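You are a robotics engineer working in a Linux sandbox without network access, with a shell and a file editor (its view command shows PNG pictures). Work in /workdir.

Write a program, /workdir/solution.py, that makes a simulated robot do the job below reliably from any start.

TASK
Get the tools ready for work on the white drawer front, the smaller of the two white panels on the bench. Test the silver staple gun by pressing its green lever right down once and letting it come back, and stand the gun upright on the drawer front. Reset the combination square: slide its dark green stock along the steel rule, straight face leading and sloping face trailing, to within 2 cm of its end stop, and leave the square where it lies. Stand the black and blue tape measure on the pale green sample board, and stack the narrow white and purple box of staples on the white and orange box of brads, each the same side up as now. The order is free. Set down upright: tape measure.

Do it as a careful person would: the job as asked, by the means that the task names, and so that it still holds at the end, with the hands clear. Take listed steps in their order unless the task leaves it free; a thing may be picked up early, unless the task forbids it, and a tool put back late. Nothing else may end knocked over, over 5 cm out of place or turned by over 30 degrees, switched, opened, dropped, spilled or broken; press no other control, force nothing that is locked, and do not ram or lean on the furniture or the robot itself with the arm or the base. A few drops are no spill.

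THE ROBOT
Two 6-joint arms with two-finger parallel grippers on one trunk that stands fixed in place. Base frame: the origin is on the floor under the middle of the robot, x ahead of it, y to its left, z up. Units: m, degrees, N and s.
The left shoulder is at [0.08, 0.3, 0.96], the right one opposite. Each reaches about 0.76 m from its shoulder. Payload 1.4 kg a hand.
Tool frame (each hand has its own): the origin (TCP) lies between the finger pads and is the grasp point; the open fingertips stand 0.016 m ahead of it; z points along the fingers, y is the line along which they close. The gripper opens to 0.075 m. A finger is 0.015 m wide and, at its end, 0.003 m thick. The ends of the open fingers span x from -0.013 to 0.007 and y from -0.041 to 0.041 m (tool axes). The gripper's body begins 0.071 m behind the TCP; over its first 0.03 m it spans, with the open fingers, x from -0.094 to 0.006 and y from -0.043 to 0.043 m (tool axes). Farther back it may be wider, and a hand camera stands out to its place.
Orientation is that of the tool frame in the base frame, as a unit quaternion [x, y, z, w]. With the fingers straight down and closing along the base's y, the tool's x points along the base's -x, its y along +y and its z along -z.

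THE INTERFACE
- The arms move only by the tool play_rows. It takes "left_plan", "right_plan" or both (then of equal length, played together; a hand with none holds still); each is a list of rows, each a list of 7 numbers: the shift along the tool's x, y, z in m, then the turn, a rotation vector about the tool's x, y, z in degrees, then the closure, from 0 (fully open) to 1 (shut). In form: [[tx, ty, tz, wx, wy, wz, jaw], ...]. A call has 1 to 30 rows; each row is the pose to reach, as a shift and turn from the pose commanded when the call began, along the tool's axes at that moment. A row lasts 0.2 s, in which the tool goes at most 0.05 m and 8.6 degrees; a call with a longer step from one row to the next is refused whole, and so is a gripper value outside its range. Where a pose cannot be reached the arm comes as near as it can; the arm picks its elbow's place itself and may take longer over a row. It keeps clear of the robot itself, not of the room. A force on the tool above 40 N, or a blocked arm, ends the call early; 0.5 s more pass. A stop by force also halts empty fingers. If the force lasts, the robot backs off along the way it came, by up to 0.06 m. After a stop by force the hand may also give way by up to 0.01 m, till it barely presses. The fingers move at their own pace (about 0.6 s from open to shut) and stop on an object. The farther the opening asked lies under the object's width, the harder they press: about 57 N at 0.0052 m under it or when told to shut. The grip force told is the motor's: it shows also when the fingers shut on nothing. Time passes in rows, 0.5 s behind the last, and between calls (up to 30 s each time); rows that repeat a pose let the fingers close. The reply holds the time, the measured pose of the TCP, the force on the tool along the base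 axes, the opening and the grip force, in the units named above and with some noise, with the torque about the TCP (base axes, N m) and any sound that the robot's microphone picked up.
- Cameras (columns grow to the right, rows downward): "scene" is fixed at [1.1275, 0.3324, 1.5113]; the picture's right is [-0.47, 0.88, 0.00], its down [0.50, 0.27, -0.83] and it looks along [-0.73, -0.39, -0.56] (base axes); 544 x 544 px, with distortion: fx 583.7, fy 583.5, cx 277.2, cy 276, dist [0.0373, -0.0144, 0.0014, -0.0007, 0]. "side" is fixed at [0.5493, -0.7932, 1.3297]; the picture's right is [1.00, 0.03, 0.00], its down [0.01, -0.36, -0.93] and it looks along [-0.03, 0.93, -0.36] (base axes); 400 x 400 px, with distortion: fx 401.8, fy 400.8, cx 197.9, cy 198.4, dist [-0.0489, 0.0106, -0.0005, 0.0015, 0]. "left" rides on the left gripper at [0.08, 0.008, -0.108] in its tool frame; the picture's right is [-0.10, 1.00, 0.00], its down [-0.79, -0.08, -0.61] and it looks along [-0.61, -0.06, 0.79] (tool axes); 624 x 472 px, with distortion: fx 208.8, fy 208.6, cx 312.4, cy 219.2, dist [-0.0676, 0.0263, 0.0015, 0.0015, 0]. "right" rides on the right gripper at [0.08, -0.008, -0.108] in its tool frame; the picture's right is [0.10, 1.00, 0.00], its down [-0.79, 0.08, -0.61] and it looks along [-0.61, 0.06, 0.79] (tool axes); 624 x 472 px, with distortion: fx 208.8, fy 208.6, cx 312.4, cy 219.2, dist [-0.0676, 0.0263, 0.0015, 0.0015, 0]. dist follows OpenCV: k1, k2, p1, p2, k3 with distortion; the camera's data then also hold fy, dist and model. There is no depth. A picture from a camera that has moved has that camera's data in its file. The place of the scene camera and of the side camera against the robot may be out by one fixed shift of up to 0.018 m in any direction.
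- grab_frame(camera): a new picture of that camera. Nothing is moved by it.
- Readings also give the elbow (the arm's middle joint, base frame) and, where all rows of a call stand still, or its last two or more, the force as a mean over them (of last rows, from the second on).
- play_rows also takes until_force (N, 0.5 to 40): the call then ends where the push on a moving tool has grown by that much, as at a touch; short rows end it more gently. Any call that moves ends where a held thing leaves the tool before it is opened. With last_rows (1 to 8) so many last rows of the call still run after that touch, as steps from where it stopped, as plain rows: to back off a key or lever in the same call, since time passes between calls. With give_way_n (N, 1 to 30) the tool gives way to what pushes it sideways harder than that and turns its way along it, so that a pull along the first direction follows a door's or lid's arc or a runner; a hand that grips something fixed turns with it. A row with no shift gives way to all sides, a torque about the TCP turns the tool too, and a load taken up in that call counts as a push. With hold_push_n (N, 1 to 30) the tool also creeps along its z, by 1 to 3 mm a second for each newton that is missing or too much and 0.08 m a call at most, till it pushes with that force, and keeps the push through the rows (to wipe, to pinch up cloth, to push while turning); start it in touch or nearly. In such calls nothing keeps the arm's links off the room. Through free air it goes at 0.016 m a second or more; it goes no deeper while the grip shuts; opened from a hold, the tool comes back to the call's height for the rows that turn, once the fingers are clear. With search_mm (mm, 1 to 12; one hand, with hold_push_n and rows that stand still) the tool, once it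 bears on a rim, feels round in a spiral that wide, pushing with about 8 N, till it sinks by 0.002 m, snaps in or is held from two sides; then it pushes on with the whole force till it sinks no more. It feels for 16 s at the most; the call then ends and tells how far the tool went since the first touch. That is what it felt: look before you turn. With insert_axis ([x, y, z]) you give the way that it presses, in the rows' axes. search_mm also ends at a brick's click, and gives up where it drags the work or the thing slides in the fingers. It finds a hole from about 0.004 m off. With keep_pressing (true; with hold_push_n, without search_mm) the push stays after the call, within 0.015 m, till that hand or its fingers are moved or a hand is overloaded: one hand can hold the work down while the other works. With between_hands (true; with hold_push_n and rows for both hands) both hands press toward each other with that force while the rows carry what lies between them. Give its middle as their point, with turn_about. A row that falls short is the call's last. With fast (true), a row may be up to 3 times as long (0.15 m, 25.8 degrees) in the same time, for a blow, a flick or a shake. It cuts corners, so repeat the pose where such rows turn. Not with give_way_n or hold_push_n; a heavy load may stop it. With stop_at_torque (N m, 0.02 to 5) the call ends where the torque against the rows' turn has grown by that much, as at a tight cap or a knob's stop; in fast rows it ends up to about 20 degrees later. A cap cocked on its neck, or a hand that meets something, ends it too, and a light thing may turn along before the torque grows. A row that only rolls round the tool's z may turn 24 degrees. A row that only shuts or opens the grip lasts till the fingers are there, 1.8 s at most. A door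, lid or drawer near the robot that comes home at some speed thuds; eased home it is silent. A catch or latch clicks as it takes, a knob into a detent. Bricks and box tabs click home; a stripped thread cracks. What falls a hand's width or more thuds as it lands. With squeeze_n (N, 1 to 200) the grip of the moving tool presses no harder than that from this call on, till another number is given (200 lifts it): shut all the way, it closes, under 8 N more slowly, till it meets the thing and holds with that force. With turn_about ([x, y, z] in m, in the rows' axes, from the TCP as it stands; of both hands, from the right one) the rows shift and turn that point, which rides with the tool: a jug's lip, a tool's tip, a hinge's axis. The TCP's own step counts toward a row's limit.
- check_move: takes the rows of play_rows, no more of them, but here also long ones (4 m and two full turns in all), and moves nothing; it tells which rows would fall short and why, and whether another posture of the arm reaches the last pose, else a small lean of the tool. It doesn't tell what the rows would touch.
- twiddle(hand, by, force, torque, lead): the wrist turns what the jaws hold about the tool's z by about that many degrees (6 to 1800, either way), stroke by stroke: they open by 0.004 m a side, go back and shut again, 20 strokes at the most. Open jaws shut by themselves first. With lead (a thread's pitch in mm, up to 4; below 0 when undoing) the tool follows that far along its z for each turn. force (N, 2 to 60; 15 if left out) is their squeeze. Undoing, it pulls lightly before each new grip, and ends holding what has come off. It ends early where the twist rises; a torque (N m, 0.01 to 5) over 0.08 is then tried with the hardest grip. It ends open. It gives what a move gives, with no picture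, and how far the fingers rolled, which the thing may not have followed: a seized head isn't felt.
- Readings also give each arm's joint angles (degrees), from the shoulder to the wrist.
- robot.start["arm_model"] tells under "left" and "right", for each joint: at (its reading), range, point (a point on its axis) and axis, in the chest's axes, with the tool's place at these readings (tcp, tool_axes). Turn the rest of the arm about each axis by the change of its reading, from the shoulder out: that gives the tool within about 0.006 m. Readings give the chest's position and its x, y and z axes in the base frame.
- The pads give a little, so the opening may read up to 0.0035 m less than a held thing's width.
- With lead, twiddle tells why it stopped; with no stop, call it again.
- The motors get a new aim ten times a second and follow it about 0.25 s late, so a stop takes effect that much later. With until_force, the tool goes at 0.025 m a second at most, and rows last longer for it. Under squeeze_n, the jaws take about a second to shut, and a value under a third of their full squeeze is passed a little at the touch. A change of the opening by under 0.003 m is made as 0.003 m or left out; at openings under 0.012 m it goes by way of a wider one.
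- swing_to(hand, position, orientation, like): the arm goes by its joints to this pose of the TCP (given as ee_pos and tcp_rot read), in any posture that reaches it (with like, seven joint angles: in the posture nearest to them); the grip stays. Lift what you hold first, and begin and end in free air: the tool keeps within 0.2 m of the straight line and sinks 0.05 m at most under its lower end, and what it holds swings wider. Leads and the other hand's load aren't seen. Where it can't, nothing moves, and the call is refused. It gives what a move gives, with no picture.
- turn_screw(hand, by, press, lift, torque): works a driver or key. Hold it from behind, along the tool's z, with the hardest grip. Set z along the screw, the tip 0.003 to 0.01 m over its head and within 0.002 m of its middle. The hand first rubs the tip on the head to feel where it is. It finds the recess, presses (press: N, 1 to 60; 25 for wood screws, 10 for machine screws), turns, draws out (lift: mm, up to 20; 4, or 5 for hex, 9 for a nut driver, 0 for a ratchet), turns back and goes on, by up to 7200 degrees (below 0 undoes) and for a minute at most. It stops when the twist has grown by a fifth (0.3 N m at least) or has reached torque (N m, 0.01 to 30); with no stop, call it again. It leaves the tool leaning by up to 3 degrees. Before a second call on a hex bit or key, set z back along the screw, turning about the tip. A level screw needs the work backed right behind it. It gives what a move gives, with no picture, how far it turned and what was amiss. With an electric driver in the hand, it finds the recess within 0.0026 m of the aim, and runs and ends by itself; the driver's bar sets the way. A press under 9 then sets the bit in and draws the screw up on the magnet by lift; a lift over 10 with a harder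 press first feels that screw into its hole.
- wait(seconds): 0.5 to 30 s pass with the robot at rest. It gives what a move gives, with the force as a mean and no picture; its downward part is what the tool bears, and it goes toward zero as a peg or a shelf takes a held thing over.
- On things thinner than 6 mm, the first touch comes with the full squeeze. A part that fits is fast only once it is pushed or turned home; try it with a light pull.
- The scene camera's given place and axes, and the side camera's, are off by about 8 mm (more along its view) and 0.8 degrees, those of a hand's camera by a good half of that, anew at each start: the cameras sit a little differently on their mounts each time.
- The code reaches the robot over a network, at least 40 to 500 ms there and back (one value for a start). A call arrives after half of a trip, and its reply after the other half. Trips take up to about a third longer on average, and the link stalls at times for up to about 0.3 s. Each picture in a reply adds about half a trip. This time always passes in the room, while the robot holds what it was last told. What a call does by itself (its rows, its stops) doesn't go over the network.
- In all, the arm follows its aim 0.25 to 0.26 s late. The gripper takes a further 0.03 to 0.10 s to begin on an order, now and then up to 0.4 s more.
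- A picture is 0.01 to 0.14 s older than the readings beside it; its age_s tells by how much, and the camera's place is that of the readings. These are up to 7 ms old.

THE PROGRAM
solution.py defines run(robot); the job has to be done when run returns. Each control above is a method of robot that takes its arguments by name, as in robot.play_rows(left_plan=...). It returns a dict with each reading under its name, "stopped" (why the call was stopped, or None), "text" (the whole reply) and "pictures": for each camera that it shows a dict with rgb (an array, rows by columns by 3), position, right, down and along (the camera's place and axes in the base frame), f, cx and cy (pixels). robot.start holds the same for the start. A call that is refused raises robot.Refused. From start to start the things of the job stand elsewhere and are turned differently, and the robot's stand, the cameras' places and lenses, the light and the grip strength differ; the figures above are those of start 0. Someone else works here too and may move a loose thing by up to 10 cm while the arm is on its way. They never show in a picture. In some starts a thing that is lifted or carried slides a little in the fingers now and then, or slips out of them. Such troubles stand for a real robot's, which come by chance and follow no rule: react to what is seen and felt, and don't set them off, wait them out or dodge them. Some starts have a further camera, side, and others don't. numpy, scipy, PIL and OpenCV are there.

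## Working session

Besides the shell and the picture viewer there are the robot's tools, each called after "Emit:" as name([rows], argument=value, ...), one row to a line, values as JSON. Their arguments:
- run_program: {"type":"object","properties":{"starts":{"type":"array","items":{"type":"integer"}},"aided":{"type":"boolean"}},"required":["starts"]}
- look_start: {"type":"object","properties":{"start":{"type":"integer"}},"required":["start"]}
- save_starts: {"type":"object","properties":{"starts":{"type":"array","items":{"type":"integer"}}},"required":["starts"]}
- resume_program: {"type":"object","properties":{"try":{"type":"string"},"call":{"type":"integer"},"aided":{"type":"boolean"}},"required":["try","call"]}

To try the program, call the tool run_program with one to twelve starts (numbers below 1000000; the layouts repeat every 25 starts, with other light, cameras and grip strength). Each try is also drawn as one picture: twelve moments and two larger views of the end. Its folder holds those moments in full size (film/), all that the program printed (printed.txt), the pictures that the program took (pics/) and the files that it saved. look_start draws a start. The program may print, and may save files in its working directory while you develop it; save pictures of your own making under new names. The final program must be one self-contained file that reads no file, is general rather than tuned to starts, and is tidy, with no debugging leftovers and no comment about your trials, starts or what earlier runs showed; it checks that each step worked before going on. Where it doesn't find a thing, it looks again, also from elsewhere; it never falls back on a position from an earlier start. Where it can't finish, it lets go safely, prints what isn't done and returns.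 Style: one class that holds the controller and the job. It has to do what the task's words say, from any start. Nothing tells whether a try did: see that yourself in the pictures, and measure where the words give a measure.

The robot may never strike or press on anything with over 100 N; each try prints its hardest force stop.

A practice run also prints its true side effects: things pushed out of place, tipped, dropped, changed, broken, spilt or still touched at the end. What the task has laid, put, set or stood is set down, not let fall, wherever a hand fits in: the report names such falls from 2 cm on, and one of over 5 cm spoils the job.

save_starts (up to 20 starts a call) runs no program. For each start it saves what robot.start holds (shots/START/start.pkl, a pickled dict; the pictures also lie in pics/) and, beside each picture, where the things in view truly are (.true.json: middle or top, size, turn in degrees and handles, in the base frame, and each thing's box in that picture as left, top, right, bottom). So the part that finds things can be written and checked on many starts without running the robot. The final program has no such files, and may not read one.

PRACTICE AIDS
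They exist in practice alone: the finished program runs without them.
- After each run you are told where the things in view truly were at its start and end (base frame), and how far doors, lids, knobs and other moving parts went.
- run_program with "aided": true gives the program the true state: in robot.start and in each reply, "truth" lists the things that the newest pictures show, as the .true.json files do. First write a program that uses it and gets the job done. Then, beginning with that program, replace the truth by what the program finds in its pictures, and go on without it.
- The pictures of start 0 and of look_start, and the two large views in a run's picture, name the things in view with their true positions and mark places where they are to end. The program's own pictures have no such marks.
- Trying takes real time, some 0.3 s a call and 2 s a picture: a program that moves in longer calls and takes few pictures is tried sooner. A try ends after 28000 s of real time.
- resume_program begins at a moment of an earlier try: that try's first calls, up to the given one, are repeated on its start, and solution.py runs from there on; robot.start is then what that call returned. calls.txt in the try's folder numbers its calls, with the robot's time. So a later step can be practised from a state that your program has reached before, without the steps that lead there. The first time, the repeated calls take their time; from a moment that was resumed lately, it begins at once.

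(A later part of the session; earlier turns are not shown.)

Emit:
run_program(starts=[0], aided=true)

```text
start 0: the program ran to its end; ended at 86 s after 58 calls; force stops 0; side effects: none; picture: runs/006_start0/film.png
truly, at the start (base frame, m): staple gun lever middle [0.53, -0.125, 0.985], turned to -0.0 degrees (shut 0.0, open 18.0); staple gun middle [0.53, -0.1, 0.942], turned -90.0 degrees; drawer front middle [0.719, 0.062, 0.889], turned -86.0 degrees; tape measure middle [0.43, -0.04, 0.913], turned -90.0 degrees; painted sample board middle [0.53, -0.135, 0.886], turned -90.0 degrees; square stock middle [0.559, 0.141, 0.888], slid to 0.08 (shut 0.0, open 0.18); staple box middle [0.458, 0.066, 0.892], turned -98.0 degrees; brad box middle [0.43, -0.16, 0.895], turned -90.0 degrees; combination square middle [0.52, 0.13, 0.881], turned -90.0 degrees; lamp lead connector middle [0.675, -0.295, 0.884], turned -90.0 degrees; lamp lead middle [0.68, -0.355, 0.883]; cross-head screwdriver middle [0.52, -0.695, 0.895], turned -90.0 degrees; lamp lead middle [0.68, -0.505, 0.883]
truly, at the end (base frame, m): staple gun lever middle [0.724, -0.031, 0.984], turned to -0.0 degrees (shut 0.0, open 18.0); staple gun middle [0.728, -0.007, 0.941], turned -98.0 degrees; drawer front middle [0.72, 0.062, 0.889], turned -86.0 degrees; tape measure middle [0.43, -0.04, 0.913], turned -90.0 degrees; painted sample board middle [0.53, -0.135, 0.886], turned -90.0 degrees; square stock middle [0.559, 0.141, 0.888], slid to 0.08 (shut 0.0, open 0.18); staple box middle [0.458, 0.066, 0.892], turned -98.0 degrees; brad box middle [0.43, -0.16, 0.895], turned -90.0 degrees; combination square middle [0.52, 0.13, 0.881], turned -90.0 degrees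; third hinge screw middle [0.885, -0.037, 0.914], slid to 0.0 (shut 0.0, open 0.012); fourth hinge screw middle [0.885, -0.083, 0.902], slid to 0.012 (shut 0.0, open 0.012); lamp lead connector middle [0.675, -0.295, 0.884], turned -90.0 degrees; impact driver middle [0.771, -0.332, 1.023], turned 10.0 degrees; impact driver battery middle [0.78, -0.33, 0.905], turned 10.0 degrees; impact driver trigger middle [0.809, -0.325, 1.04], slid to -0.0 (shut 0.0, open 0.008); lamp lead middle [0.68, -0.355, 0.883]
truly, parts that move: staple gun lever turns from 0 (shut) to 18 (open) degrees: -0 at the start, -0 to 15 on the way, -0 at the end; square stock slides from 0 (shut) to 180 (open) mm: 80 at the start, 80 to 80 on the way, 80 at the end; impact driver direction switch turns from -24 (shut) to 24 (open) degrees: -24 at the start, -24 to -24 on the way, -24 at the end; impact driver trigger slides from 0 (shut) to 8 (open) mm: -0 at the start, -0 to -0 on the way, -0 at the end; impact driver battery left release key turns from 0 (shut) to 8 (open) degrees: -0 at the start, -0 to -0 on the way, -0 at the end; fourth hinge screw slides from 0 (shut) to 12 (open) mm: 12 at the start, 12 to 12 on the way, 12 at the end; third hinge screw slides from 0 (shut) to 12 (open) mm: 0 at the start, 0 to 0 on the way, 0 at the end
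axes: [[1.0, 0.0, 0.0001], [0.0, 1.0, 0.0], [-0.0001, 0.0, 1.0]]
stops so far: 3
stopped in row 2 (right hand): the arm was blocked; the commanded pose is now the measured one [] stopped in row 2 (right hand): the arm was blocked; the commanded pose is now the measured one
50 t=77.5 right p [ 0.7225 -0.0046  0.9851] err mm [0. 0. 0.] rot [0. 0. 0.] F [-0.1, 0.1, 0.4] T [-0.08, 0.15, 0.0] w 0.0096 56.9 q [22.2, 60.3, 0.0, 67.0, -36.0, 97.1, 89.8]
   settle err [-0.5  3.4 -5.9] [ 0.03  0.32 -0.63  1.64  0.99 -0.24] defl [0. 0. 0. 0. 0. 0.] [-0. -0. -0.  0.  0.  0.]
      staple gun lever [0.726, -0.032, 0.984] None None -0.0
      staple gun [0.729, -0.007, 0.941] -98.0 1 None
51 t=78.6 right p [ 0.7217 -0.006   0.9842] err mm [-1.3  2.   3.2] rot [-0.7  0.3  0.8] F [1.3, -1.0, 1.9] T [-0.19, 0.12, 0.0] w 0.0096 56.9 q [22.2, 60.4, 0.0, 67.8, -37.8, 97.3, 89.4]
   settle err [-1.3  2.   3.2] [-0.02 -0.66 -0.08  1.23  0.86 -0.51] defl [-0.02 -0.66 -0.08  1.23  0.86 -0.51] [-1.78 -1.07  2.37 -0.38  0.7   0.16]
      staple gun lever [0.725, -0.032, 0.984] None None -0.0
      staple gun [0.728, -0.007, 0.941] -98.0 0 None
52 t=79.7 right p [ 0.7217 -0.0057  0.9838] err mm [-2.5  4.4  6. ] rot [-1.3  0.3  1.6] F [-2.1, -1.5, 2.9] T [-0.32, 0.38, 0.23] w 0.0096 57.0 q [22.2, 60.6, 0.0, 67.8, -38.2, 97.5, 89.4]
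   settle err [-1.3  2.3  2.8] [ 0.05 -0.45 -0.06  0.65  0.69 -0.6 ] defl [ 0.03 -1.11 -0.15  1.88  1.55 -1.11] [-3.06 -1.7   3.91 -0.67  1.11  0.27]
      staple gun lever [0.725, -0.031, 0.984] None None -0.0
      staple gun [0.728, -0.007, 0.941] -98.0 0 None
53 t=80.8 right p [ 0.721  -0.0048  0.9843] err mm [-0.7  0.9  0.5] rot [-0.1 -0.1  0.2] F [-1.2, -0.2, -0.3] T [-0.08, 0.1, 0.07] w 0.0096 56.7 q [22.3, 60.5, 0.0, 67.8, -38.3, 97.3, 89.3]
      staple gun lever [0.724, -0.031, 0.984] None None -0.0
      staple gun [0.728, -0.007, 0.941] -98.0 0 None
54 t=82.8 right p [ 0.721  -0.0049  0.9843] err mm [-0.7  0.8  0.5] rot [-0.1 -0.1  0.2] F [-0.2, -0.2, -0.7] T [-0.05, 0.07, 0.07] w 0.0415 0.1 q [22.3, 60.5, 0.0, 67.8, -38.3, 97.3, 89.3]
      staple gun lever [0.724, -0.031, 0.984] None None -0.0
      staple gun [0.728, -0.007, 0.941] -98.0 0 None
58 t=85.6 right p [ 0.6655 -0.0216  0.9757] err mm [ 1.8 -0.6 -8.2] rot [-0.2  0.4 -0.2] F [5.6, 1.8, -1.8] T [-0.05, 0.07, 0.02] w 0.0415 0.1 q [23.0, 49.4, 0.0, 91.6, -50.4, 98.4, 89.4]
      staple gun lever [0.724, -0.031, 0.984] None None -0.0
      staple gun [0.728, -0.007, 0.941] -98.0 0 None
```

```bash
cd /workdir; R=$(ls -d runs/* | tail -1); cut -c1-170 $R/printed.txt | sed 's/ T \[[^]]*\]//'
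```

```text
1 t=1.7 left p [0.2839 0.2982 1.0011] err mm [-1.2 -0.5 -3.4] rot [ 0.   0.8 -0.1] F [-0.5, 0.4, -2.1] w 0.075 0.2 q [0.4, 0.0, 0.0, 100.0, 80.9, 8
2 t=3.4 right p [ 0.285  -0.2994  1.0024] err mm [-1.   0.7 -2.1] rot [-0.1  0.8  0. ] F [0.0, -0.8, -2.8] w 0.075 0.1 q [-0.1, 0.0, 0.0, 99.6, 81.
3 t=6.3 left p [0.4186 0.1547 1.0649] err mm [-1.9  0.3  2.7] rot [-0.3 -0.2  0.2] F [-4.5, 1.9, -3.9] w 0.075 0.1 q [21.9, 24.3, 0.0, 54.4, 83.9,
5 t=9.5 right p [ 0.4192 -0.1543  1.0643] err mm [-1.3  0.1  2.1] rot [ 0.3 -0.3  0.1] F [-4.8, -1.6, -3.6] w 0.075 0.0 q [22.0, 24.5, 0.0, 54.3, 83
7 t=12.0 left p [0.3388 0.2981 1.0835] err mm [ 4.  -1.9  1. ] rot [ 0.1 -0.3 -0.2] F [1.9, -0.4, 2.9] w 0.075 0.1 q [0.5, 0.6, 0.0, 79.1, 83.9, 90.
(array([ 11.6461,  34.0624,  60.9178,  70.3151,  -2.9949, 101.2596]), np.float64(0.04307607914260997)) (array([ 11.6461,  36.2489,  50.3794,  78.667 ,  -2.9949, 101.2596]
8 t=17.1 right p [ 0.5275 -0.166   1.0231] err mm [-2.5  2.   3.1] rot [-0.  -0.2  0.7] F [-5.8, -0.8, -2.9] w 0.075 0.1 q [11.9, 36.3, 0.0, 48.4, 8
10 t=19.0 right p [ 0.5312 -0.1684  0.977 ] err mm [-1.1  1.7 -4.9] rot [0.  0.5 0.4] F [5.6, 1.6, 1.6] w 0.075 0.0 q [11.6, 34.9, 0.0, 61.3, 69.9, 92
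   settle err [ 1.2 -0.4 -8. ] [-0.12  0.78  0.43 -0.52  0.14  0.16] defl [ 0.15  0.25  0.61 -0.38  0.19 -0.23] [-5.25 -0.76 -4.35  0.44 -1.54 -0.13]
11 t=20.1 right p [ 0.5298 -0.1685  0.9804] err mm [-1.2  1.2 -9.5] rot [-0.   1.1  0.2] F [-0.8, 0.6, -2.9] w 0.075 0.1 q [11.6, 34.5, 0.0, 61.2, 7
   settle err [-0.2 -0.5 -4.6] [-0.06  0.43  0.2  -0.01  0.03  0.21] defl [ 0.09  0.69  0.81 -0.39  0.22 -0.02] [-4.46 -0.72 -5.44  0.48 -1.42 -0.13]
12 t=21.2 right p [ 0.5299 -0.1685  0.9863] err mm [-1.2  0.7 -8.2] rot [-0.2  1.  -0. ] F [0.5, 0.2, -0.8] w 0.075 0.0 q [11.7, 33.9, 0.0, 60.9, 70.
   settle err [-0.1 -0.5  1.3] [ 0.02 -0.13 -0.1   0.15 -0.21  0.15] defl [ 0.11  0.56  0.71 -0.25  0.01  0.13] [-4.2  -0.52 -4.84  0.38 -1.31 -0.16]
14 t=23.6 right p [ 0.5281 -0.169   0.9872] err mm [-3.   0.2 -7.3] rot [-0.4  1.2  0.6] F [-2.3, 0.2, 0.0] w 0.0229 57.3 q [11.7, 33.7, 0.0, 60.9, 
      staple gun lever [0.53, -0.125, 0.985] None None -0.0
      staple gun [0.53, -0.1, 0.942] -91.0 0 None
16 t=25.8 right p [ 0.528  -0.1696  0.9855] err mm [10.9  4.5 20.6] rot [ 1.2 -4.4 -0.2] F [2.1, 0.6, 6.5] w 0.0229 57.0 q [11.5, 33.7, 0.0, 61.2, 7
  F 5 moved [-0.1 -0.6 -1.7] [ 0.22 -1.41 -1.35 -1.71  0.18  0.48] [ 4.03  1.72  7.03 -0.56  1.09  0.02]
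      staple gun lever [0.53, -0.125, 0.985] None None 0.2
      staple gun [0.53, -0.1, 0.942] -91.0 0 None
17 t=27.6 right p [ 0.5267 -0.1704  0.9814] err mm [22.1  9.3 39.1] rot [ 3.5 -8.5 -0.4] F [-2.9, -0.1, 7.7] w 0.0229 56.8 q [11.2, 33.4, 0.0, 62.8
  F 10 moved [-1.4 -1.4 -5.8] [ 0.   -3.17 -1.84 -3.94  1.68  0.67] [-3.73 -0.7   7.02  0.25 -1.07 -0.15]
      staple gun lever [0.529, -0.125, 0.983] None None 1.7
      staple gun [0.53, -0.1, 0.942] -91.0 0 None
18 t=29.4 right p [ 0.526  -0.1697  0.9751] err mm [32.7 15.  52.9] rot [  5.3 -11.5  -1. ] F [2.6, 0.4, 14.6] w 0.0229 57.1 q [10.8, 33.4, 0.0, 64.
  F 14 moved [ -2.1  -0.7 -12.1] [ 0.03 -4.07 -3.09 -5.06  2.89  1.4 ] [ 2.94  0.93 14.01 -0.22  0.72 -0.  ]
      staple gun lever [0.529, -0.125, 0.98] None None 4.4
      staple gun [0.53, -0.1, 0.942] -91.0 0 None
19 t=31.1 right p [ 0.5254 -0.1688  0.9681] err mm [45.  21.2 67.6] rot [  7.5 -14.9  -1.3] F [-1.4, -0.6, 14.7] w 0.0229 57.1 q [10.3, 32.9, 0.0, 6
  F 18 moved [ -2.7   0.2 -19.1] [-0.01 -5.37 -3.93 -6.71  4.52  1.8 ] [ 2.11  0.65 17.31 -0.08  0.47 -0.04]
      staple gun lever [0.529, -0.125, 0.976] None None 7.5
      staple gun [0.53, -0.1, 0.942] -91.0 0 None
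20 t=32.8 right p [ 0.5235 -0.1684  0.9611] err mm [57.3 27.2 82.3] rot [  9.5 -18.6  -1.7] F [0.7, 0.4, 21.4] w 0.0229 57.1 q [9.8, 32.1, 0.0, 70.3,
  F 22 moved [ -4.6   0.6 -26.1] [-0.02 -7.1  -4.3  -8.52  6.05  2.08] [-6.29 -0.76 17.77  0.47 -1.7  -0.51]
      staple gun lever [0.529, -0.124, 0.974] None None 9.7
      staple gun [0.53, -0.1, 0.942] -91.0 0 None
21 t=34.5 right p [ 0.523  -0.1678  0.9516] err mm [72.3 33.6 93.7] rot [ 11.4 -21.9  -2.1] F [3.0, 0.8, 24.8] w 0.0229 56.9 q [9.3, 32.1, 0.0, 72.8
  F 26 moved [ -5.1   1.2 -35.6] [ -0.    -8.13  -5.37 -10.01   7.52   2.42] [-2.92 -0.   22.86  0.21 -0.88 -0.39]
      staple gun lever [0.529, -0.124, 0.971] None None 12.0
      staple gun [0.53, -0.1, 0.942] -91.0 0 None
22 t=36.2 right p [ 0.5229 -0.1665  0.9445] err mm [ 89.6  40.6 109.5] rot [ 13.9 -25.6  -2.7] F [2.8, 0.5, 29.1] w 0.0229 57.0 q [8.7, 31.8, 0.0, 7
  F 30 moved [ -5.2   2.5 -42.7] [ -0.15  -9.51  -6.91 -11.12   9.74   2.65] [ 2.76  0.31 30.45 -0.18  0.69  0.01]
      staple gun lever [0.529, -0.123, 0.968] None None 15.0
      staple gun [0.53, -0.1, 0.942] -91.0 0 None
clock: 37.7
left_ee_pos: [0.3382, 0.2985, 1.083]
left_tcp_rot: [0.001, 0.99, 0.001, 0.141]
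left_wrist_force: [-0.3, -0.8, -1.5]
left_ft_torque: [0.04, 0.08, -0.02]
left_width: 0.075
left_grip_force: 0.0
left_joint angles: [0.4, 0.6, 0.0, 79.3, 83.9, 90.2, 0.2]
left_elbow: [0.0832, 0.2999, 1.224]
right_ee_pos: [0.5342, -0.1623, 0.9779]
right_tcp_rot: [0.707, 0.678, 0.198, 0.038]
right_wrist_force: [-8.2, -5.1, 9.2]
right_ft_torque: [0.14, 0.01, 0.13]
right_width: 0.0232
right_grip_force: 56.7
right_joint angles: [8.0, 28.0, 0.0, 76.6, 54.1, 80.4, 102.2]
right_elbow: [0.2021, -0.28, 1.193]
right joints allow a turn about the tool's z of: [10.0, -230.0]
chest position: [-0.0001, -0.0001, 0.9602]
chest axes: [[1.0, 0.0, 0.0001], [0.0, 1.0, 0.0001], [-0.0001, -0.0001, 1.0]]
heard: thud
stops so far: 1
stopped in row 4 (right hand): the arm was blocked; the commanded pose is now the measured one [] stopped in row 4 (right hand): the arm was blocked; the commanded pose i
23 t=37.7 right p [ 0.5342 -0.1623  0.9779] err mm [0. 0. 0.] rot [0. 0. 0.] F [-8.2, -5.1, 9.2] w 0.0232 56.7 q [8.0, 28.0, 0.0, 76.6, 54.1, 80.4, 1
  F 34 moved [ 6.1  6.7 -9.3] [0. 0. 0. 0. 0. 0.] [-0.  0. -0.  0.  0. -0.]
      staple gun lever [0.54, -0.12, 0.982] None None 2.9
      staple gun [0.542, -0.096, 0.942] -96.0 0 None
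24 t=39.6 right p [ 0.5388 -0.1639  0.9842] err mm [10.7  5.1 -3. ] rot [ 1.6 -1.  -1.8] F [-3.9, -1.4, 3.8] w 0.0229 57.3 q [11.8, 35.1, 0.0, 60.0,
      staple gun lever [0.544, -0.121, 0.985] None None -0.0
      staple gun [0.545, -0.096, 0.942] -94.0 1 None
25 t=41.7 right p [ 0.5187 -0.1713  0.9524] err mm [ -9.4  -2.3 -34.8] rot [-2.2  5.9 -0.4] F [-1.4, 0.2, -0.7] w 0.075 0.0 q [12.0, 37.5, 0.0, 61.1
      staple gun lever [0.542, -0.121, 0.985] None None -0.0
      staple gun [0.544, -0.096, 0.942] -94.0 0 None
26 t=43.3 right p [ 0.5225 -0.1689  0.9839] err mm [ -7.5  -0.9 -36.1] rot [-3.   6.1  0.2] F [-5.6, -2.0, -2.5] w 0.075 0.1 q [12.4, 40.9, 0.0, 48.
27 t=46.0 right p [ 0.365  -0.2044  1.0736] err mm [  4.    3.8 -18.7] rot [-3.2  6.4  0. ] F [0.0, 0.4, 0.5] w 0.075 0.1 q [11.7, 6.4, 0.0, 76.1, 8
[[-0.2425  0.      0.9701]
 [ 0.9701  0.      0.2425]
 [ 0.      1.      0.    ]] (array([ 20.9058,  25.2169, 136.088 , -71.3049,  -6.8696,  90.    ]), np.float64(0.26703909805146375))
28 t=52.7 right p [ 0.4567 -0.1161  1.    ] err mm [ -3.3  -1.1 -36. ] rot [-3.6  6.9  0.2] F [3.7, -0.6, -0.6] w 0.0409 0.0 q [22.2, 1.9, 0.0, 150.
30 t=54.9 right p [ 0.4727 -0.1082  0.9849] err mm [ -8.4  -0.7 -36.9] rot [-3.6  6.5 -0. ] F [-2.7, -0.9, 2.3] w 0.0409 0.0 q [22.6, 17.9, 0.0, 15
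   settle err [-8.8 -1.1 -1.1] [ 0.55 -0.35  2.13 -2.25 -0.69 -0.13] defl [ 0.48  0.04  2.63  4.56 -0.43 -0.88] [-13.61  -2.83   2.22  -0.57   1.24  -0.77]
31 t=56.0 right p [ 0.4811 -0.107   0.9893] err mm [ -8.9  -0.5 -33.9] rot [-3.2  6.  -0.3] F [-2.5, -0.3, 1.0] w 0.0409 0.0 q [22.3, 18.2, 0.0, 148
   settle err [-0.4  0.1  3.3] [ 0.2  -0.24  0.07 -0.44 -0.46  0.07] defl [ 0.68 -0.19  2.7   4.13 -0.89 -0.81] [-15.44  -2.23   2.95  -0.61   1.35  -1.09]
34 t=58.2 right p [ 0.5293 -0.0946  0.981 ] err mm [ -9.6   0.8 -39.6] rot [-2.9  5.8 -0.1] F [-3.5, -1.2, 1.6] w 0.0409 0.1 q [21.0, 26.5, 0.0, 13
   settle err [-0.7  0.4 -5. ] [ 0.03  1.34  0.26 -1.91  0.12  0.1 ] defl [ 0.71  1.15  2.96  2.22 -0.77 -0.72] [-14.    -1.82  -6.     0.39  -0.98  -1.03]
35 t=59.3 right p [ 0.5306 -0.095   0.9743] err mm [ -8.8   0.9 -51.6] rot [-3.3  7.2 -0. ] F [0.7, 0.6, -3.0] w 0.0409 0.0 q [20.8, 26.4, 0.0, 136
   settle err [  0.6   0.  -11.7] [-0.05  1.29 -0.04  0.21  0.09  0.06] defl [ 0.66  2.43  2.93  2.43 -0.67 -0.65] [ -9.72  -0.48 -12.73   1.08  -2.52  -0.85]
37 t=61.6 right p [ 0.5311 -0.0948  0.9823] err mm [ -8.3   1.1 -43.6] rot [-3.2  5.5  0.1] F [-1.0, 0.3, -0.8] w 0.0096 57.3 q [20.8, 26.3, 0.0, 1
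      staple gun lever [0.533, -0.121, 0.985] None None -0.0
      staple gun [0.537, -0.096, 0.942] -99.0 0 None
38 t=62.7 right p [ 0.5311 -0.0951  0.9839] err mm [ -6.4   1.3 -56.2] rot [-3.8  7.8  0.1] F [3.4, 2.0, -4.8] w 0.0096 56.7 q [20.8, 23.7, 0.0, 13
   settle err [  1.1  -0.1 -12.1] [-0.08  0.56 -0.24  2.12  0.07  0.24] defl [ 0.5   2.78  2.53  3.28 -0.36 -0.86] [ -5.1    0.41 -13.94   1.12  -2.65  -0.54]
      staple gun lever [0.534, -0.122, 0.985] None None -0.0
      staple gun [0.536, -0.097, 0.942] -100.0 2 None
39 t=64.0 right p [ 0.5301 -0.0963  0.9859] err mm [ -3.9   0.8 -76.6] rot [-5.  11.7 -0. ] F [1.2, 0.6, -6.7] w 0.0096 56.8 q [20.8, 21.6, 0.0, 13
   settle err [  0.1  -1.3 -20.1] [-0.15  0.61  0.08  3.4   0.03  0.29] defl [ 0.35  3.4   2.61  6.68 -0.33 -0.57] [ -1.8    1.   -14.66   1.08  -2.19  -0.35]
      staple gun lever [0.532, -0.123, 0.987] None None -0.0
      staple gun [0.534, -0.098, 0.944] -100.0 4 None
40 t=65.3 right p [ 0.528  -0.0953  0.9895] err mm [  -1.2    2.3 -103.2] rot [-7.4 16.1 -0.2] F [1.1, 1.0, -8.7] w 0.0096 57.0 q [21.0, 19.9, 0.0, 
   settle err [ -2.   -0.3 -26.5] [ 0.12  0.85  0.55  3.48 -0.21 -0.71] defl [ 0.47  4.24  3.16 10.16 -0.54 -1.29] [ -0.75   2.03 -16.82   1.01  -2.1   -0.45]
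      staple gun lever [0.531, -0.123, 0.99] None None -0.0
      staple gun [0.532, -0.099, 0.946] -100.0 5 None
41 t=66.7 right p [ 0.528  -0.0959  0.9905] err mm [   3.5    3.9 -128.2] rot [-9.9 20.4 -0.4] F [1.0, 1.0, -9.9] w 0.0096 57.1 q [20.9, 19.8, 0.0, 
   settle err [ -2.   -0.9 -25.5] [ 0.03  0.67  0.57  3.53 -0.13 -0.86] defl [ 0.5   4.92  3.73 13.69 -0.67 -2.15] [ -0.68   2.24 -18.12   0.85  -1.84  -0.49]
      staple gun lever [0.53, -0.123, 0.99] None None -0.0
      staple gun [0.531, -0.099, 0.946] -100.0 5 None
(array([ 22.1903,  57.3667,  66.4166, -33.7834,  -8.1541,  90.    ]), np.float64(0.05352000802985607))
clock: 70.2
left_ee_pos: [0.3382, 0.2987, 1.083]
left_tcp_rot: [0.001, 0.99, 0.002, 0.141]
left_wrist_force: [0.4, 0.0, 0.2]
left_ft_torque: [0.01, -0.03, 0.01]
left_width: 0.075
left_grip_force: 0.0
left_joint angles: [0.3, 0.6, 0.0, 79.3, 83.9, 90.2, 0.2]
left_elbow: [0.0832, 0.2999, 1.224]
right_ee_pos: [0.6235, -0.0555, 0.9928]
right_tcp_rot: [0.443, 0.577, 0.536, 0.428]
right_wrist_force: [0.0, 1.1, -1.1]
right_ft_torque: [0.19, -0.07, -0.02]
right_width: 0.0096
right_grip_force: 57.2
right_joint angles: [21.4, 36.7, 0.0, 107.5, -50.9, 97.4, 89.4]
right_elbow: [0.226, -0.235, 1.172]
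right joints allow a turn about the tool's z of: [20.0, -200.0]
chest position: [-0.0, 0.0, 0.9602]
chest axes: [[1.0, 0.0, 0.0], [0.0, 1.0, 0.0], [0.0, 0.0, 1.0]]
stops so far: 2
stopped in row 7 (right hand): the arm was blocked; the commanded pose is now the measured one [] stopped in row 7 (right hand): the arm was blocked; the commanded pose i
45 t=70.2 right p [ 0.6235 -0.0555  0.9928] err mm [0. 0. 0.] rot [0. 0. 0.] F [0.0, 1.1, -1.1] w 0.0096 57.2 q [21.4, 36.7, 0.0, 107.5, -50.9, 97.
   settle err [ -3.   -4.  -23.2] [-0.28  0.49  1.54  1.37  0.13 -0.65] defl [0. 0. 0. 0. 0. 0.] [-0. -0. -0.  0.  0.  0.]
      staple gun lever [0.627, -0.084, 0.994] None None -0.0
      staple gun [0.629, -0.06, 0.951] -100.0 3 None
46 t=73.0 right p [ 0.7182 -0.0086  0.9907] err mm [ -4.8  -0.6 -25.3] rot [-2.5  3.7  0.5] F [-7.8, -3.8, -3.2] w 0.0096 56.8 q [22.2, 57.0, 0.0, 6
   settle err [ -4.8  -0.6 -25.3] [-0.01 -0.31  2.22  2.31  0.49 -0.93] defl [-0.01 -0.31  2.22  2.31  0.49 -0.93] [-24.15 -10.07  -0.99   0.02  -0.34  -0.43]
47 t=74.3 right p [ 0.7225 -0.0075  0.9907] err mm [ -3.7   0.6 -50.7] rot [-4.2  7.2  0.3] F [-8.8, -4.2, -2.7] w 0.0096 56.5 q [22.3, 58.3, 0.0, 66
   settle err [ -0.5   0.5 -25.3] [ 0.11  0.9   0.37  2.57 -0.25 -0.25] defl [ 0.09  0.59  2.59  4.87  0.24 -1.18] [-22.26  -8.97  -2.4   -0.02  -0.15  -0.44]
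      staple gun lever [0.726, -0.036, 0.988] None None -0.0
      staple gun [0.727, -0.012, 0.944] -100.0 4 None
49 t=75.9 right p [ 0.7232 -0.0068  0.9903] err mm [ -1.5   2.6 -61.3] rot [-5.8  9.3  0.2] F [-6.4, -3.9, -3.2] w 0.0096 56.9 q [22.3, 59.0, 0.0, 6
   settle err [  0.2   1.2 -10.7] [ 0.14  0.16 -0.45  2.81 -0.23 -0.66] defl [ 0.23  0.75  2.13  7.69  0.01 -1.83] [-14.54  -5.36  -0.75  -0.5    0.86  -0.39]
      staple gun lever [0.727, -0.035, 0.987] None None -0.0
      staple gun [0.729, -0.011, 0.944] -99.0 3 None
clock: 77.5
left_ee_pos: [0.3382, 0.2987, 1.083]
left_tcp_rot: [0.001, 0.99, 0.002, 0.141]
left_wrist_force: [-0.2, -0.7, -0.2]
left_ft_torque: [0.03, -0.01, 0.02]
left_width: 0.075
left_grip_force: 0.1
left_joint angles: [0.3, 0.6, 0.0, 79.3, 83.9, 90.2, 0.2]
left_elbow: [0.0832, 0.2999, 1.224]
right_ee_pos: [0.7225, -0.0046, 0.9851]
right_tcp_rot: [0.433, 0.569, 0.553, 0.427]
right_wrist_force: [-0.1, 0.1, 0.4]
right_ft_torque: [-0.08, 0.15, 0.0]
right_width: 0.0096
right_grip_force: 56.9
right_joint angles: [22.2, 60.3, 0.0, 67.0, -36.0, 97.1, 89.8]
right_elbow: [0.291, -0.206, 1.0911]
right joints allow a turn about the tool's z of: [20.0, -200.0]
chest position: [-0.0001, 0.0, 0.9602]
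chest axes: [[1.0, 0.0, 0.0001], [0.0, 1.0, 0.0], [-0.0001, 0.0, 1.0]]
stops so far: 3
stopped in row 2 (right hand): the arm was blocked; the commanded pose is now the measured one [] stopped in row 2 (right hand): the arm was blocked; the commanded pose i
50 t=77.5 right p [ 0.7225 -0.0046  0.9851] err mm [0. 0. 0.] rot [0. 0. 0.] F [-0.1, 0.1, 0.4] w 0.0096 56.9 q [22.2, 60.3, 0.0, 67.0, -36.0, 97.1, 
   settle err [-0.5  3.4 -5.9] [ 0.03  0.32 -0.63  1.64  0.99 -0.24] defl [0. 0. 0. 0. 0. 0.] [-0. -0. -0.  0.  0.  0.]
      staple gun lever [0.726, -0.032, 0.984] None None -0.0
      staple gun [0.729, -0.007, 0.941] -98.0 1 None
51 t=78.6 right p [ 0.7217 -0.006   0.9842] err mm [-1.3  2.   3.2] rot [-0.7  0.3  0.8] F [1.3, -1.0, 1.9] w 0.0096 56.9 q [22.2, 60.4, 0.0, 67.8, -
   settle err [-1.3  2.   3.2] [-0.02 -0.66 -0.08  1.23  0.86 -0.51] defl [-0.02 -0.66 -0.08  1.23  0.86 -0.51] [-1.78 -1.07  2.37 -0.38  0.7   0.16]
      staple gun lever [0.725, -0.032, 0.984] None None -0.0
      staple gun [0.728, -0.007, 0.941] -98.0 0 None
52 t=79.7 right p [ 0.7217 -0.0057  0.9838] err mm [-2.5  4.4  6. ] rot [-1.3  0.3  1.6] F [-2.1, -1.5, 2.9] w 0.0096 57.0 q [22.2, 60.6, 0.0, 67.8,
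   settle err [-1.3  2.3  2.8] [ 0.05 -0.45 -0.06  0.65  0.69 -0.6 ] defl [ 0.03 -1.11 -0.15  1.88  1.55 -1.11] [-3.06 -1.7   3.91 -0.67  1.11  0.27]
      staple gun lever [0.725, -0.031, 0.984] None None -0.0
      staple gun [0.728, -0.007, 0.941] -98.0 0 None
53 t=80.8 right p [ 0.721  -0.0048  0.9843] err mm [-0.7  0.9  0.5] rot [-0.1 -0.1  0.2] F [-1.2, -0.2, -0.3] w 0.0096 56.7 q [22.3, 60.5, 0.0, 67.8,
      staple gun lever [0.724, -0.031, 0.984] None None -0.0
      staple gun [0.728, -0.007, 0.941] -98.0 0 None
54 t=82.8 right p [ 0.721  -0.0049  0.9843] err mm [-0.7  0.8  0.5] rot [-0.1 -0.1  0.2] F [-0.2, -0.2, -0.7] w 0.0415 0.1 q [22.3, 60.5, 0.0, 67.8,
      staple gun lever [0.724, -0.031, 0.984] None None -0.0
      staple gun [0.728, -0.007, 0.941] -98.0 0 None
58 t=85.6 right p [ 0.6655 -0.0216  0.9757] err mm [ 1.8 -0.6 -8.2] rot [-0.2  0.4 -0.2] F [5.6, 1.8, -1.8] w 0.0415 0.1 q [23.0, 49.4, 0.0, 91.6, -
      staple gun lever [0.724, -0.031, 0.984] None None -0.0
      staple gun [0.728, -0.007, 0.941] -98.0 0 None
```

```bash
cd /workdir; ls; ls dev runs runs/006*; cat dev/base.py; cat dev/e4.py
```

```text
dev
pics
runs
shots
solution.py
start0
view
dev:
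base.py
cam.py
e1.py
e2.py
e3.py
e4.py
fitk.py
g1.py
geo.py
geo2.py
geo3.py
kin0.py
mont.py
s2.py
scenecams.pkl
summ.py
t_ik.py

runs:
003_start0
004_start0
005_start0
006_start0

runs/006_start0:
calls.txt
film
film.png
log.pkl
pics
printed.txt
solution.py
import pickle, time
import numpy as np
from scipy.spatial.transform import Rotation as Ro
np.set_printoptions(precision=4,suppress=True,linewidth=170)
SIDE={'left':1,'right':-1}
def rz(a): return Ro.from_rotvec([0,0,np.radians(a)]).as_matrix()
def ry(a): return Ro.from_rotvec([0,np.radians(a),0]).as_matrix()
def rx(a): return Ro.from_rotvec([np.radians(a),0,0]).as_matrix()
DOWN=np.diag([-1.,1,-1])
def ori(az,tilt,roll=0): return rz(az)@ry(-tilt)@DOWN@rz(roll)
def ik(hand,p,R):
    """joint angles (az, shoulder, elbow, pitch, yaw, roll) in deg and reach margin"""
    p=np.asarray(p,float);R=np.asarray(R)
    x,z=R[...,:,0],R[...,:,2]
    w=p-0.1663*z-0.044*x-np.array([0.06,0.3*SIDE[hand],0.96])
    az=np.arctan2(w[...,1],w[...,0]);c,s=np.cos(az),np.sin(az)
    zr,zs=z[...,0]*c+z[...,1]*s,-z[...,0]*s+z[...,1]*c
    pit=np.arctan2(-z[...,2],zr)
    yaw=np.arcsin(np.clip(zs,-1,1))
    r=np.hypot(w[...,0],w[...,1])-0.02-0.074*np.cos(pit);h=w[...,2]+0.074*np.sin(pit)
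    d=np.hypot(r,h);a,b=0.264,0.25224
    A=np.arccos(np.clip((a*a+d*d-b*b)/(2*a*d),-1,1));E=np.arccos(np.clip((a*a+b*b-d*d)/(2*a*b),-1,1))
    q2=np.pi/2-np.arctan2(h,r)-A
    q3=np.pi-E+np.arctan2(0.06,0.245)
    q4=pit-(q2+q3-np.pi/2)
    up=np.stack([np.sin(pit)*c,np.sin(pit)*s,np.cos(pit)],-1)
    roll=np.arctan2((R[...,:,1]*up).sum(-1),-(x*up).sum(-1))
    return np.degrees(np.stack([az,q2,q3,q4,yaw,roll],-1)),a+b-d
class Bot:
    def __init__(s,robot):
        s.r=robot;s.last=robot.start;s.log=[];s.n=0
        s.cmd={h:s.pose(h) for h in SIDE};s.jaw={h:0. for h in SIDE}
    def pose(s,h): return np.array(s.last[h+'_ee_pos']),Ro.from_quat(s.last[h+'_tcp_rot']).as_matrix()
    def rows(s,h,way,step=0.04,ang=7):
        p0,R0=s.cmd[h];p,R=p0,R0;out=[]
        for q,Q in way:
            q=np.array(q,float);w=Ro.from_matrix(R.T@Q).as_rotvec()
            n=max(1,int(np.ceil(max(np.linalg.norm(q-p)/step,np.degrees(np.linalg.norm(w))/ang))))
            for k in range(1,n+1): out.append((p+(q-p)*k/n,R@Ro.from_rotvec(w*k/n).as_matrix()))
            p,R=q,Q
        return out
    def go(s,h,way,jaw=None,step=0.04,ang=7,hold=1,verbose=False,**kw):
        if jaw is not None: s.jaw[h]=jaw
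        out=s.rows(h,way,step,ang);out+=[out[-1]]*hold
        for i in range(0,len(out),30):
            p0,R0=s.cmd[h]
            rows=[[*map(float,R0.T@(p-p0)),*map(float,Ro.from_matrix(R0.T@R).as_rotvec(degrees=True)),float(s.jaw[h])] for p,R in out[i:i+30]]
            s.last=s.r.play_rows(**{h+'_plan':rows},**kw);s.n+=1
            s.cmd[h]=out[i:i+30][-1]
            if verbose or s.last['stopped']: print(s.last['text'],list(s.last['pictures']),s.last['stopped'])
            if s.last['stopped']: s.cmd[h]=s.pose(h);break
        s.show(h)
        return s.last
    def show(s,h):
        p,R=s.pose(h);c,C=s.cmd[h]
        print(s.n,'t=%.1f'%s.last['clock'],h,'p',p,'err mm',np.round((p-c)*1000,1),'rot',np.round(Ro.from_matrix(R@C.T).as_rotvec(degrees=True),1),'F',s.last[h+'_wrist_force'],'T',s.last[h+'_ft_torque'],'w',s.last[h+'_width'],s.last[h+'_grip_force'],'q',s.last[h+'_joint angles'])
    def snap(s,cam,tag=''):
        r=s.r.grab_frame(camera=cam);s.n+=1
        s.log.append(dict(tag=tag,cam=cam,pic=r['pictures'][cam],truth=r.get('truth'),read={k:v for k,v in s.last.items() if k not in('pictures','truth','arm_model')},reply={k:v for k,v in r.items() if k not in('pictures','truth')}))
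        return r
    def save(s): pickle.dump(s.log,open('log.pkl','wb'))
def fkq(hand,q):
    az,q2,q3,q4,yaw,roll=q
    pit=q2+q3-90+q4
    A=rz(az);p=np.array([0.06,0.3*SIDE[hand],0.96])+A@(np.array([0.02,0,0])+ry(q2)@[0,0,0.264]+ry(q2+q3-90)@[0.245,0,0.06]+ry(pit)@[0.074,0,0])
    R=A@ry(pit)@rz(yaw)@np.array([[0,0,1.],[0,1,0],[-1,0,0]])@rz(roll)
    return p+R@[0.044,0,0.1663],R
def valid(q,m): return (m>0.006)&(abs(q[...,3])<86)&(q[...,1]<116)&(q[...,1]>-80)&(abs(q[...,4])<85)&(abs(q[...,5])<115)&(q[...,2]<170)
def jgo(b,h,p,R,**kw):
    q1,m=ik(h,p,R)
    assert valid(q1,m),(q1,m)
    q0,_=ik(h,*b.cmd[h])
    n=int(np.ceil(max(abs(q1-q0).max()/5,np.linalg.norm(np.array(p)-b.cmd[h][0])/0.035,1)))
    return b.go(h,[fkq(h,q0+(q1-q0)*k/n) for k in range(1,n+1)],step=0.049,ang=8.4,**kw)
KP=np.array([80,80,80,10,10,10.])
def jac(h,q):
    p,R=fkq(h,q);J=np.zeros((6,6))
    for i in range(6):
        d=np.array(q,float);d[i]+=1e-3;p2,R2=fkq(h,d)
        J[:3,i]=(p2-p)/np.radians(1e-3);J[3:,i]=Ro.from_matrix(R2@R.T).as_rotvec()/np.radians(1e-3)
    return J
def qnow(b,h): return ik(h,*b.pose(h))[0]
def qcmd(b,h): return ik(h,*b.cmd[h])[0]
def qgo(b,h,qs,rate=5,lin=0.035,**kw):
    way=[];q0=qcmd(b,h)
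    for q1 in np.atleast_2d(qs):
        n=int(np.ceil(max(abs(q1-q0).max()/rate,np.linalg.norm(fkq(h,q1)[0]-fkq(h,q0)[0])/lin,1)))
        way+=[fkq(h,q0+(q1-q0)*k/n) for k in range(1,n+1)];q0=q1
    return b.go(h,way,step=0.049,ang=8.4,**kw)
def load(b,h):
    q=qnow(b,h);d=q-qcmd(b,h);return np.round(d,2),np.round(np.linalg.solve(jac(h,q).T,KP*np.radians(d)),2)
def settle(b,h,p,R,n=2,**kw):
    qd=ik(h,p,R)[0]
    for i in range(n):
        e=qd-qnow(b,h);qgo(b,h,qcmd(b,h)+e,lin=0.02,**kw)
        print('   settle err',np.round((b.pose(h)[0]-p)*1000,1),np.round(qnow(b,h)-qd,2),'defl',*load(b,h))
def tr(b,*names):
    for t in b.last.get('truth') or []:
        if t['name'] in names: print('     ',t['name'],t['centre'],t.get('yaw'),t.get('tilt'),t.get('now'))
def frame(z,y):
    z=np.array(z,float);z/=np.linalg.norm(z);y=np.array(y,float);y-=z*(y@z);y/=np.linalg.norm(y);return np.stack([np.cross(y,z),y,z],1)
def run(robot):
    b=Bot(robot)
    for h in SIDE:
        p,R=b.cmd[h]
        b.go(h,[(p+[-0.02,0,0.12],R)])
    T={t['name']:t for t in robot.start['truth']}
    h='right'
    for hh in SIDE:
        qgo(b,hh,[-22*SIDE[hh],25,54,84,0,0]);b.snap(hh,'survey')
    qgo(b,'left',[0,0,80,84,0,0])
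    pv=np.array(T['staple gun lever']['pivot'])
    a=np.radians(15);R=frame([np.sin(a),0,-np.cos(a)],[1,0,0])
    arc=lambda d:pv+0.108*np.array([0,-np.cos(np.radians(d)),-np.sin(np.radians(d))])
    print(ik(h,arc(0),R),ik(h,arc(0)+[0,0,.03],R))
    jgo(b,h,arc(0)+[0,0,0.035],R);b.snap(h,'prepinch')
    settle(b,h,arc(0),R,3);b.snap(h,'pinch')
    b.go(h,[b.cmd[h]],jaw=1,hold=4);tr(b,'staple gun lever','staple gun');b.snap(h,'pinched')
    p0,R0=b.pose(h)
    F=0;ang=0
    for F in (5,10,14,18,22,26,30,34,38):
        p,_=b.pose(h);ang=np.degrees(np.arcsin(np.clip((p0[2]-p[2])/0.108,0,0.4)))+2
        pd=p0+arc(ang)-arc(0);pd[2]=p[2];qd=ik(h,pd,rx(ang*0.5)@R0)[0]
        qc=qd+np.degrees(jac(h,qd).T@[0,0,-F,0,0,0]/KP)
        qgo(b,h,qc,lin=0.01,hold=2);print('  F',F,'moved',np.round((b.pose(h)[0]-p0)*1000,1),*load(b,h));tr(b,'staple gun lever','staple gun')
        if b.last['stopped']:break
        if [t['now'] for t in b.last['truth'] if t['name']=='staple gun lever'][0]>17.5:
            if F<0:break
            b.snap(h,'pressed');b.snap('scene','pressed');break
    qgo(b,h,ik(h,p0,R0)[0],lin=0.01,hold=2);tr(b,'staple gun lever','staple gun')
    b.go(h,[b.cmd[h]],jaw=0,hold=4);tr(b,'staple gun lever','staple gun')
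    jgo(b,h,arc(0)+[0,0,0.035],R)
    qgo(b,h,[10,0,80,80,0,60])
    g=np.array(T['staple gun']['centre']);gp=np.array([g[0],g[1]+0.005,0.986])
    R=frame([1,0.25,0],[0,0,1])
    print(R,ik(h,gp,R))
    jgo(b,h,gp+[-0.07,-0.02,0.05],R,jaw=0.45);b.snap(h,'preH')
    settle(b,h,gp-R[:,2]*0.05,R,2);b.snap(h,'preH');b.snap('scene')
    settle(b,h,gp,R,2);b.snap(h,'H')
    b.go(h,[b.cmd[h]],jaw=1,hold=4);tr(b,'staple gun lever','staple gun')
    for dz in (0.01,0.02,0.03,0.03):
        settle(b,h,gp+[0,0,dz],R,1);tr(b,'staple gun lever','staple gun')
    b.snap(h,'held');b.snap('scene');b.snap('side')
    d=T['drawer front'];tg=np.array([d['centre'][0]+0.004,d['centre'][1]-0.07,0.986+0.03])
    print(ik(h,tg,R))
    settle(b,h,(gp+[0,0,0.03]+tg)/2,R,1);tr(b,'staple gun lever','staple gun')
    settle(b,h,tg,R,2);tr(b,'staple gun lever','staple gun');b.snap(h,'held')
    for dz in (0.015,0.025,0.035,0.035):
        settle(b,h,tg-[0,0,dz],R,1);tr(b,'staple gun lever','staple gun')
    qgo(b,h,qnow(b,h),lin=0.01);tr(b,'staple gun lever','staple gun')
    b.go(h,[b.cmd[h]],jaw=0.45,hold=4);tr(b,'staple gun lever','staple gun');b.snap(h,'placed');b.snap('scene');b.snap('side')
    p,R=b.cmd[h];b.go(h,[(p-R[:,2]*0.06,R)],step=0.015);tr(b,'staple gun lever','staple gun')
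    b.save()
```

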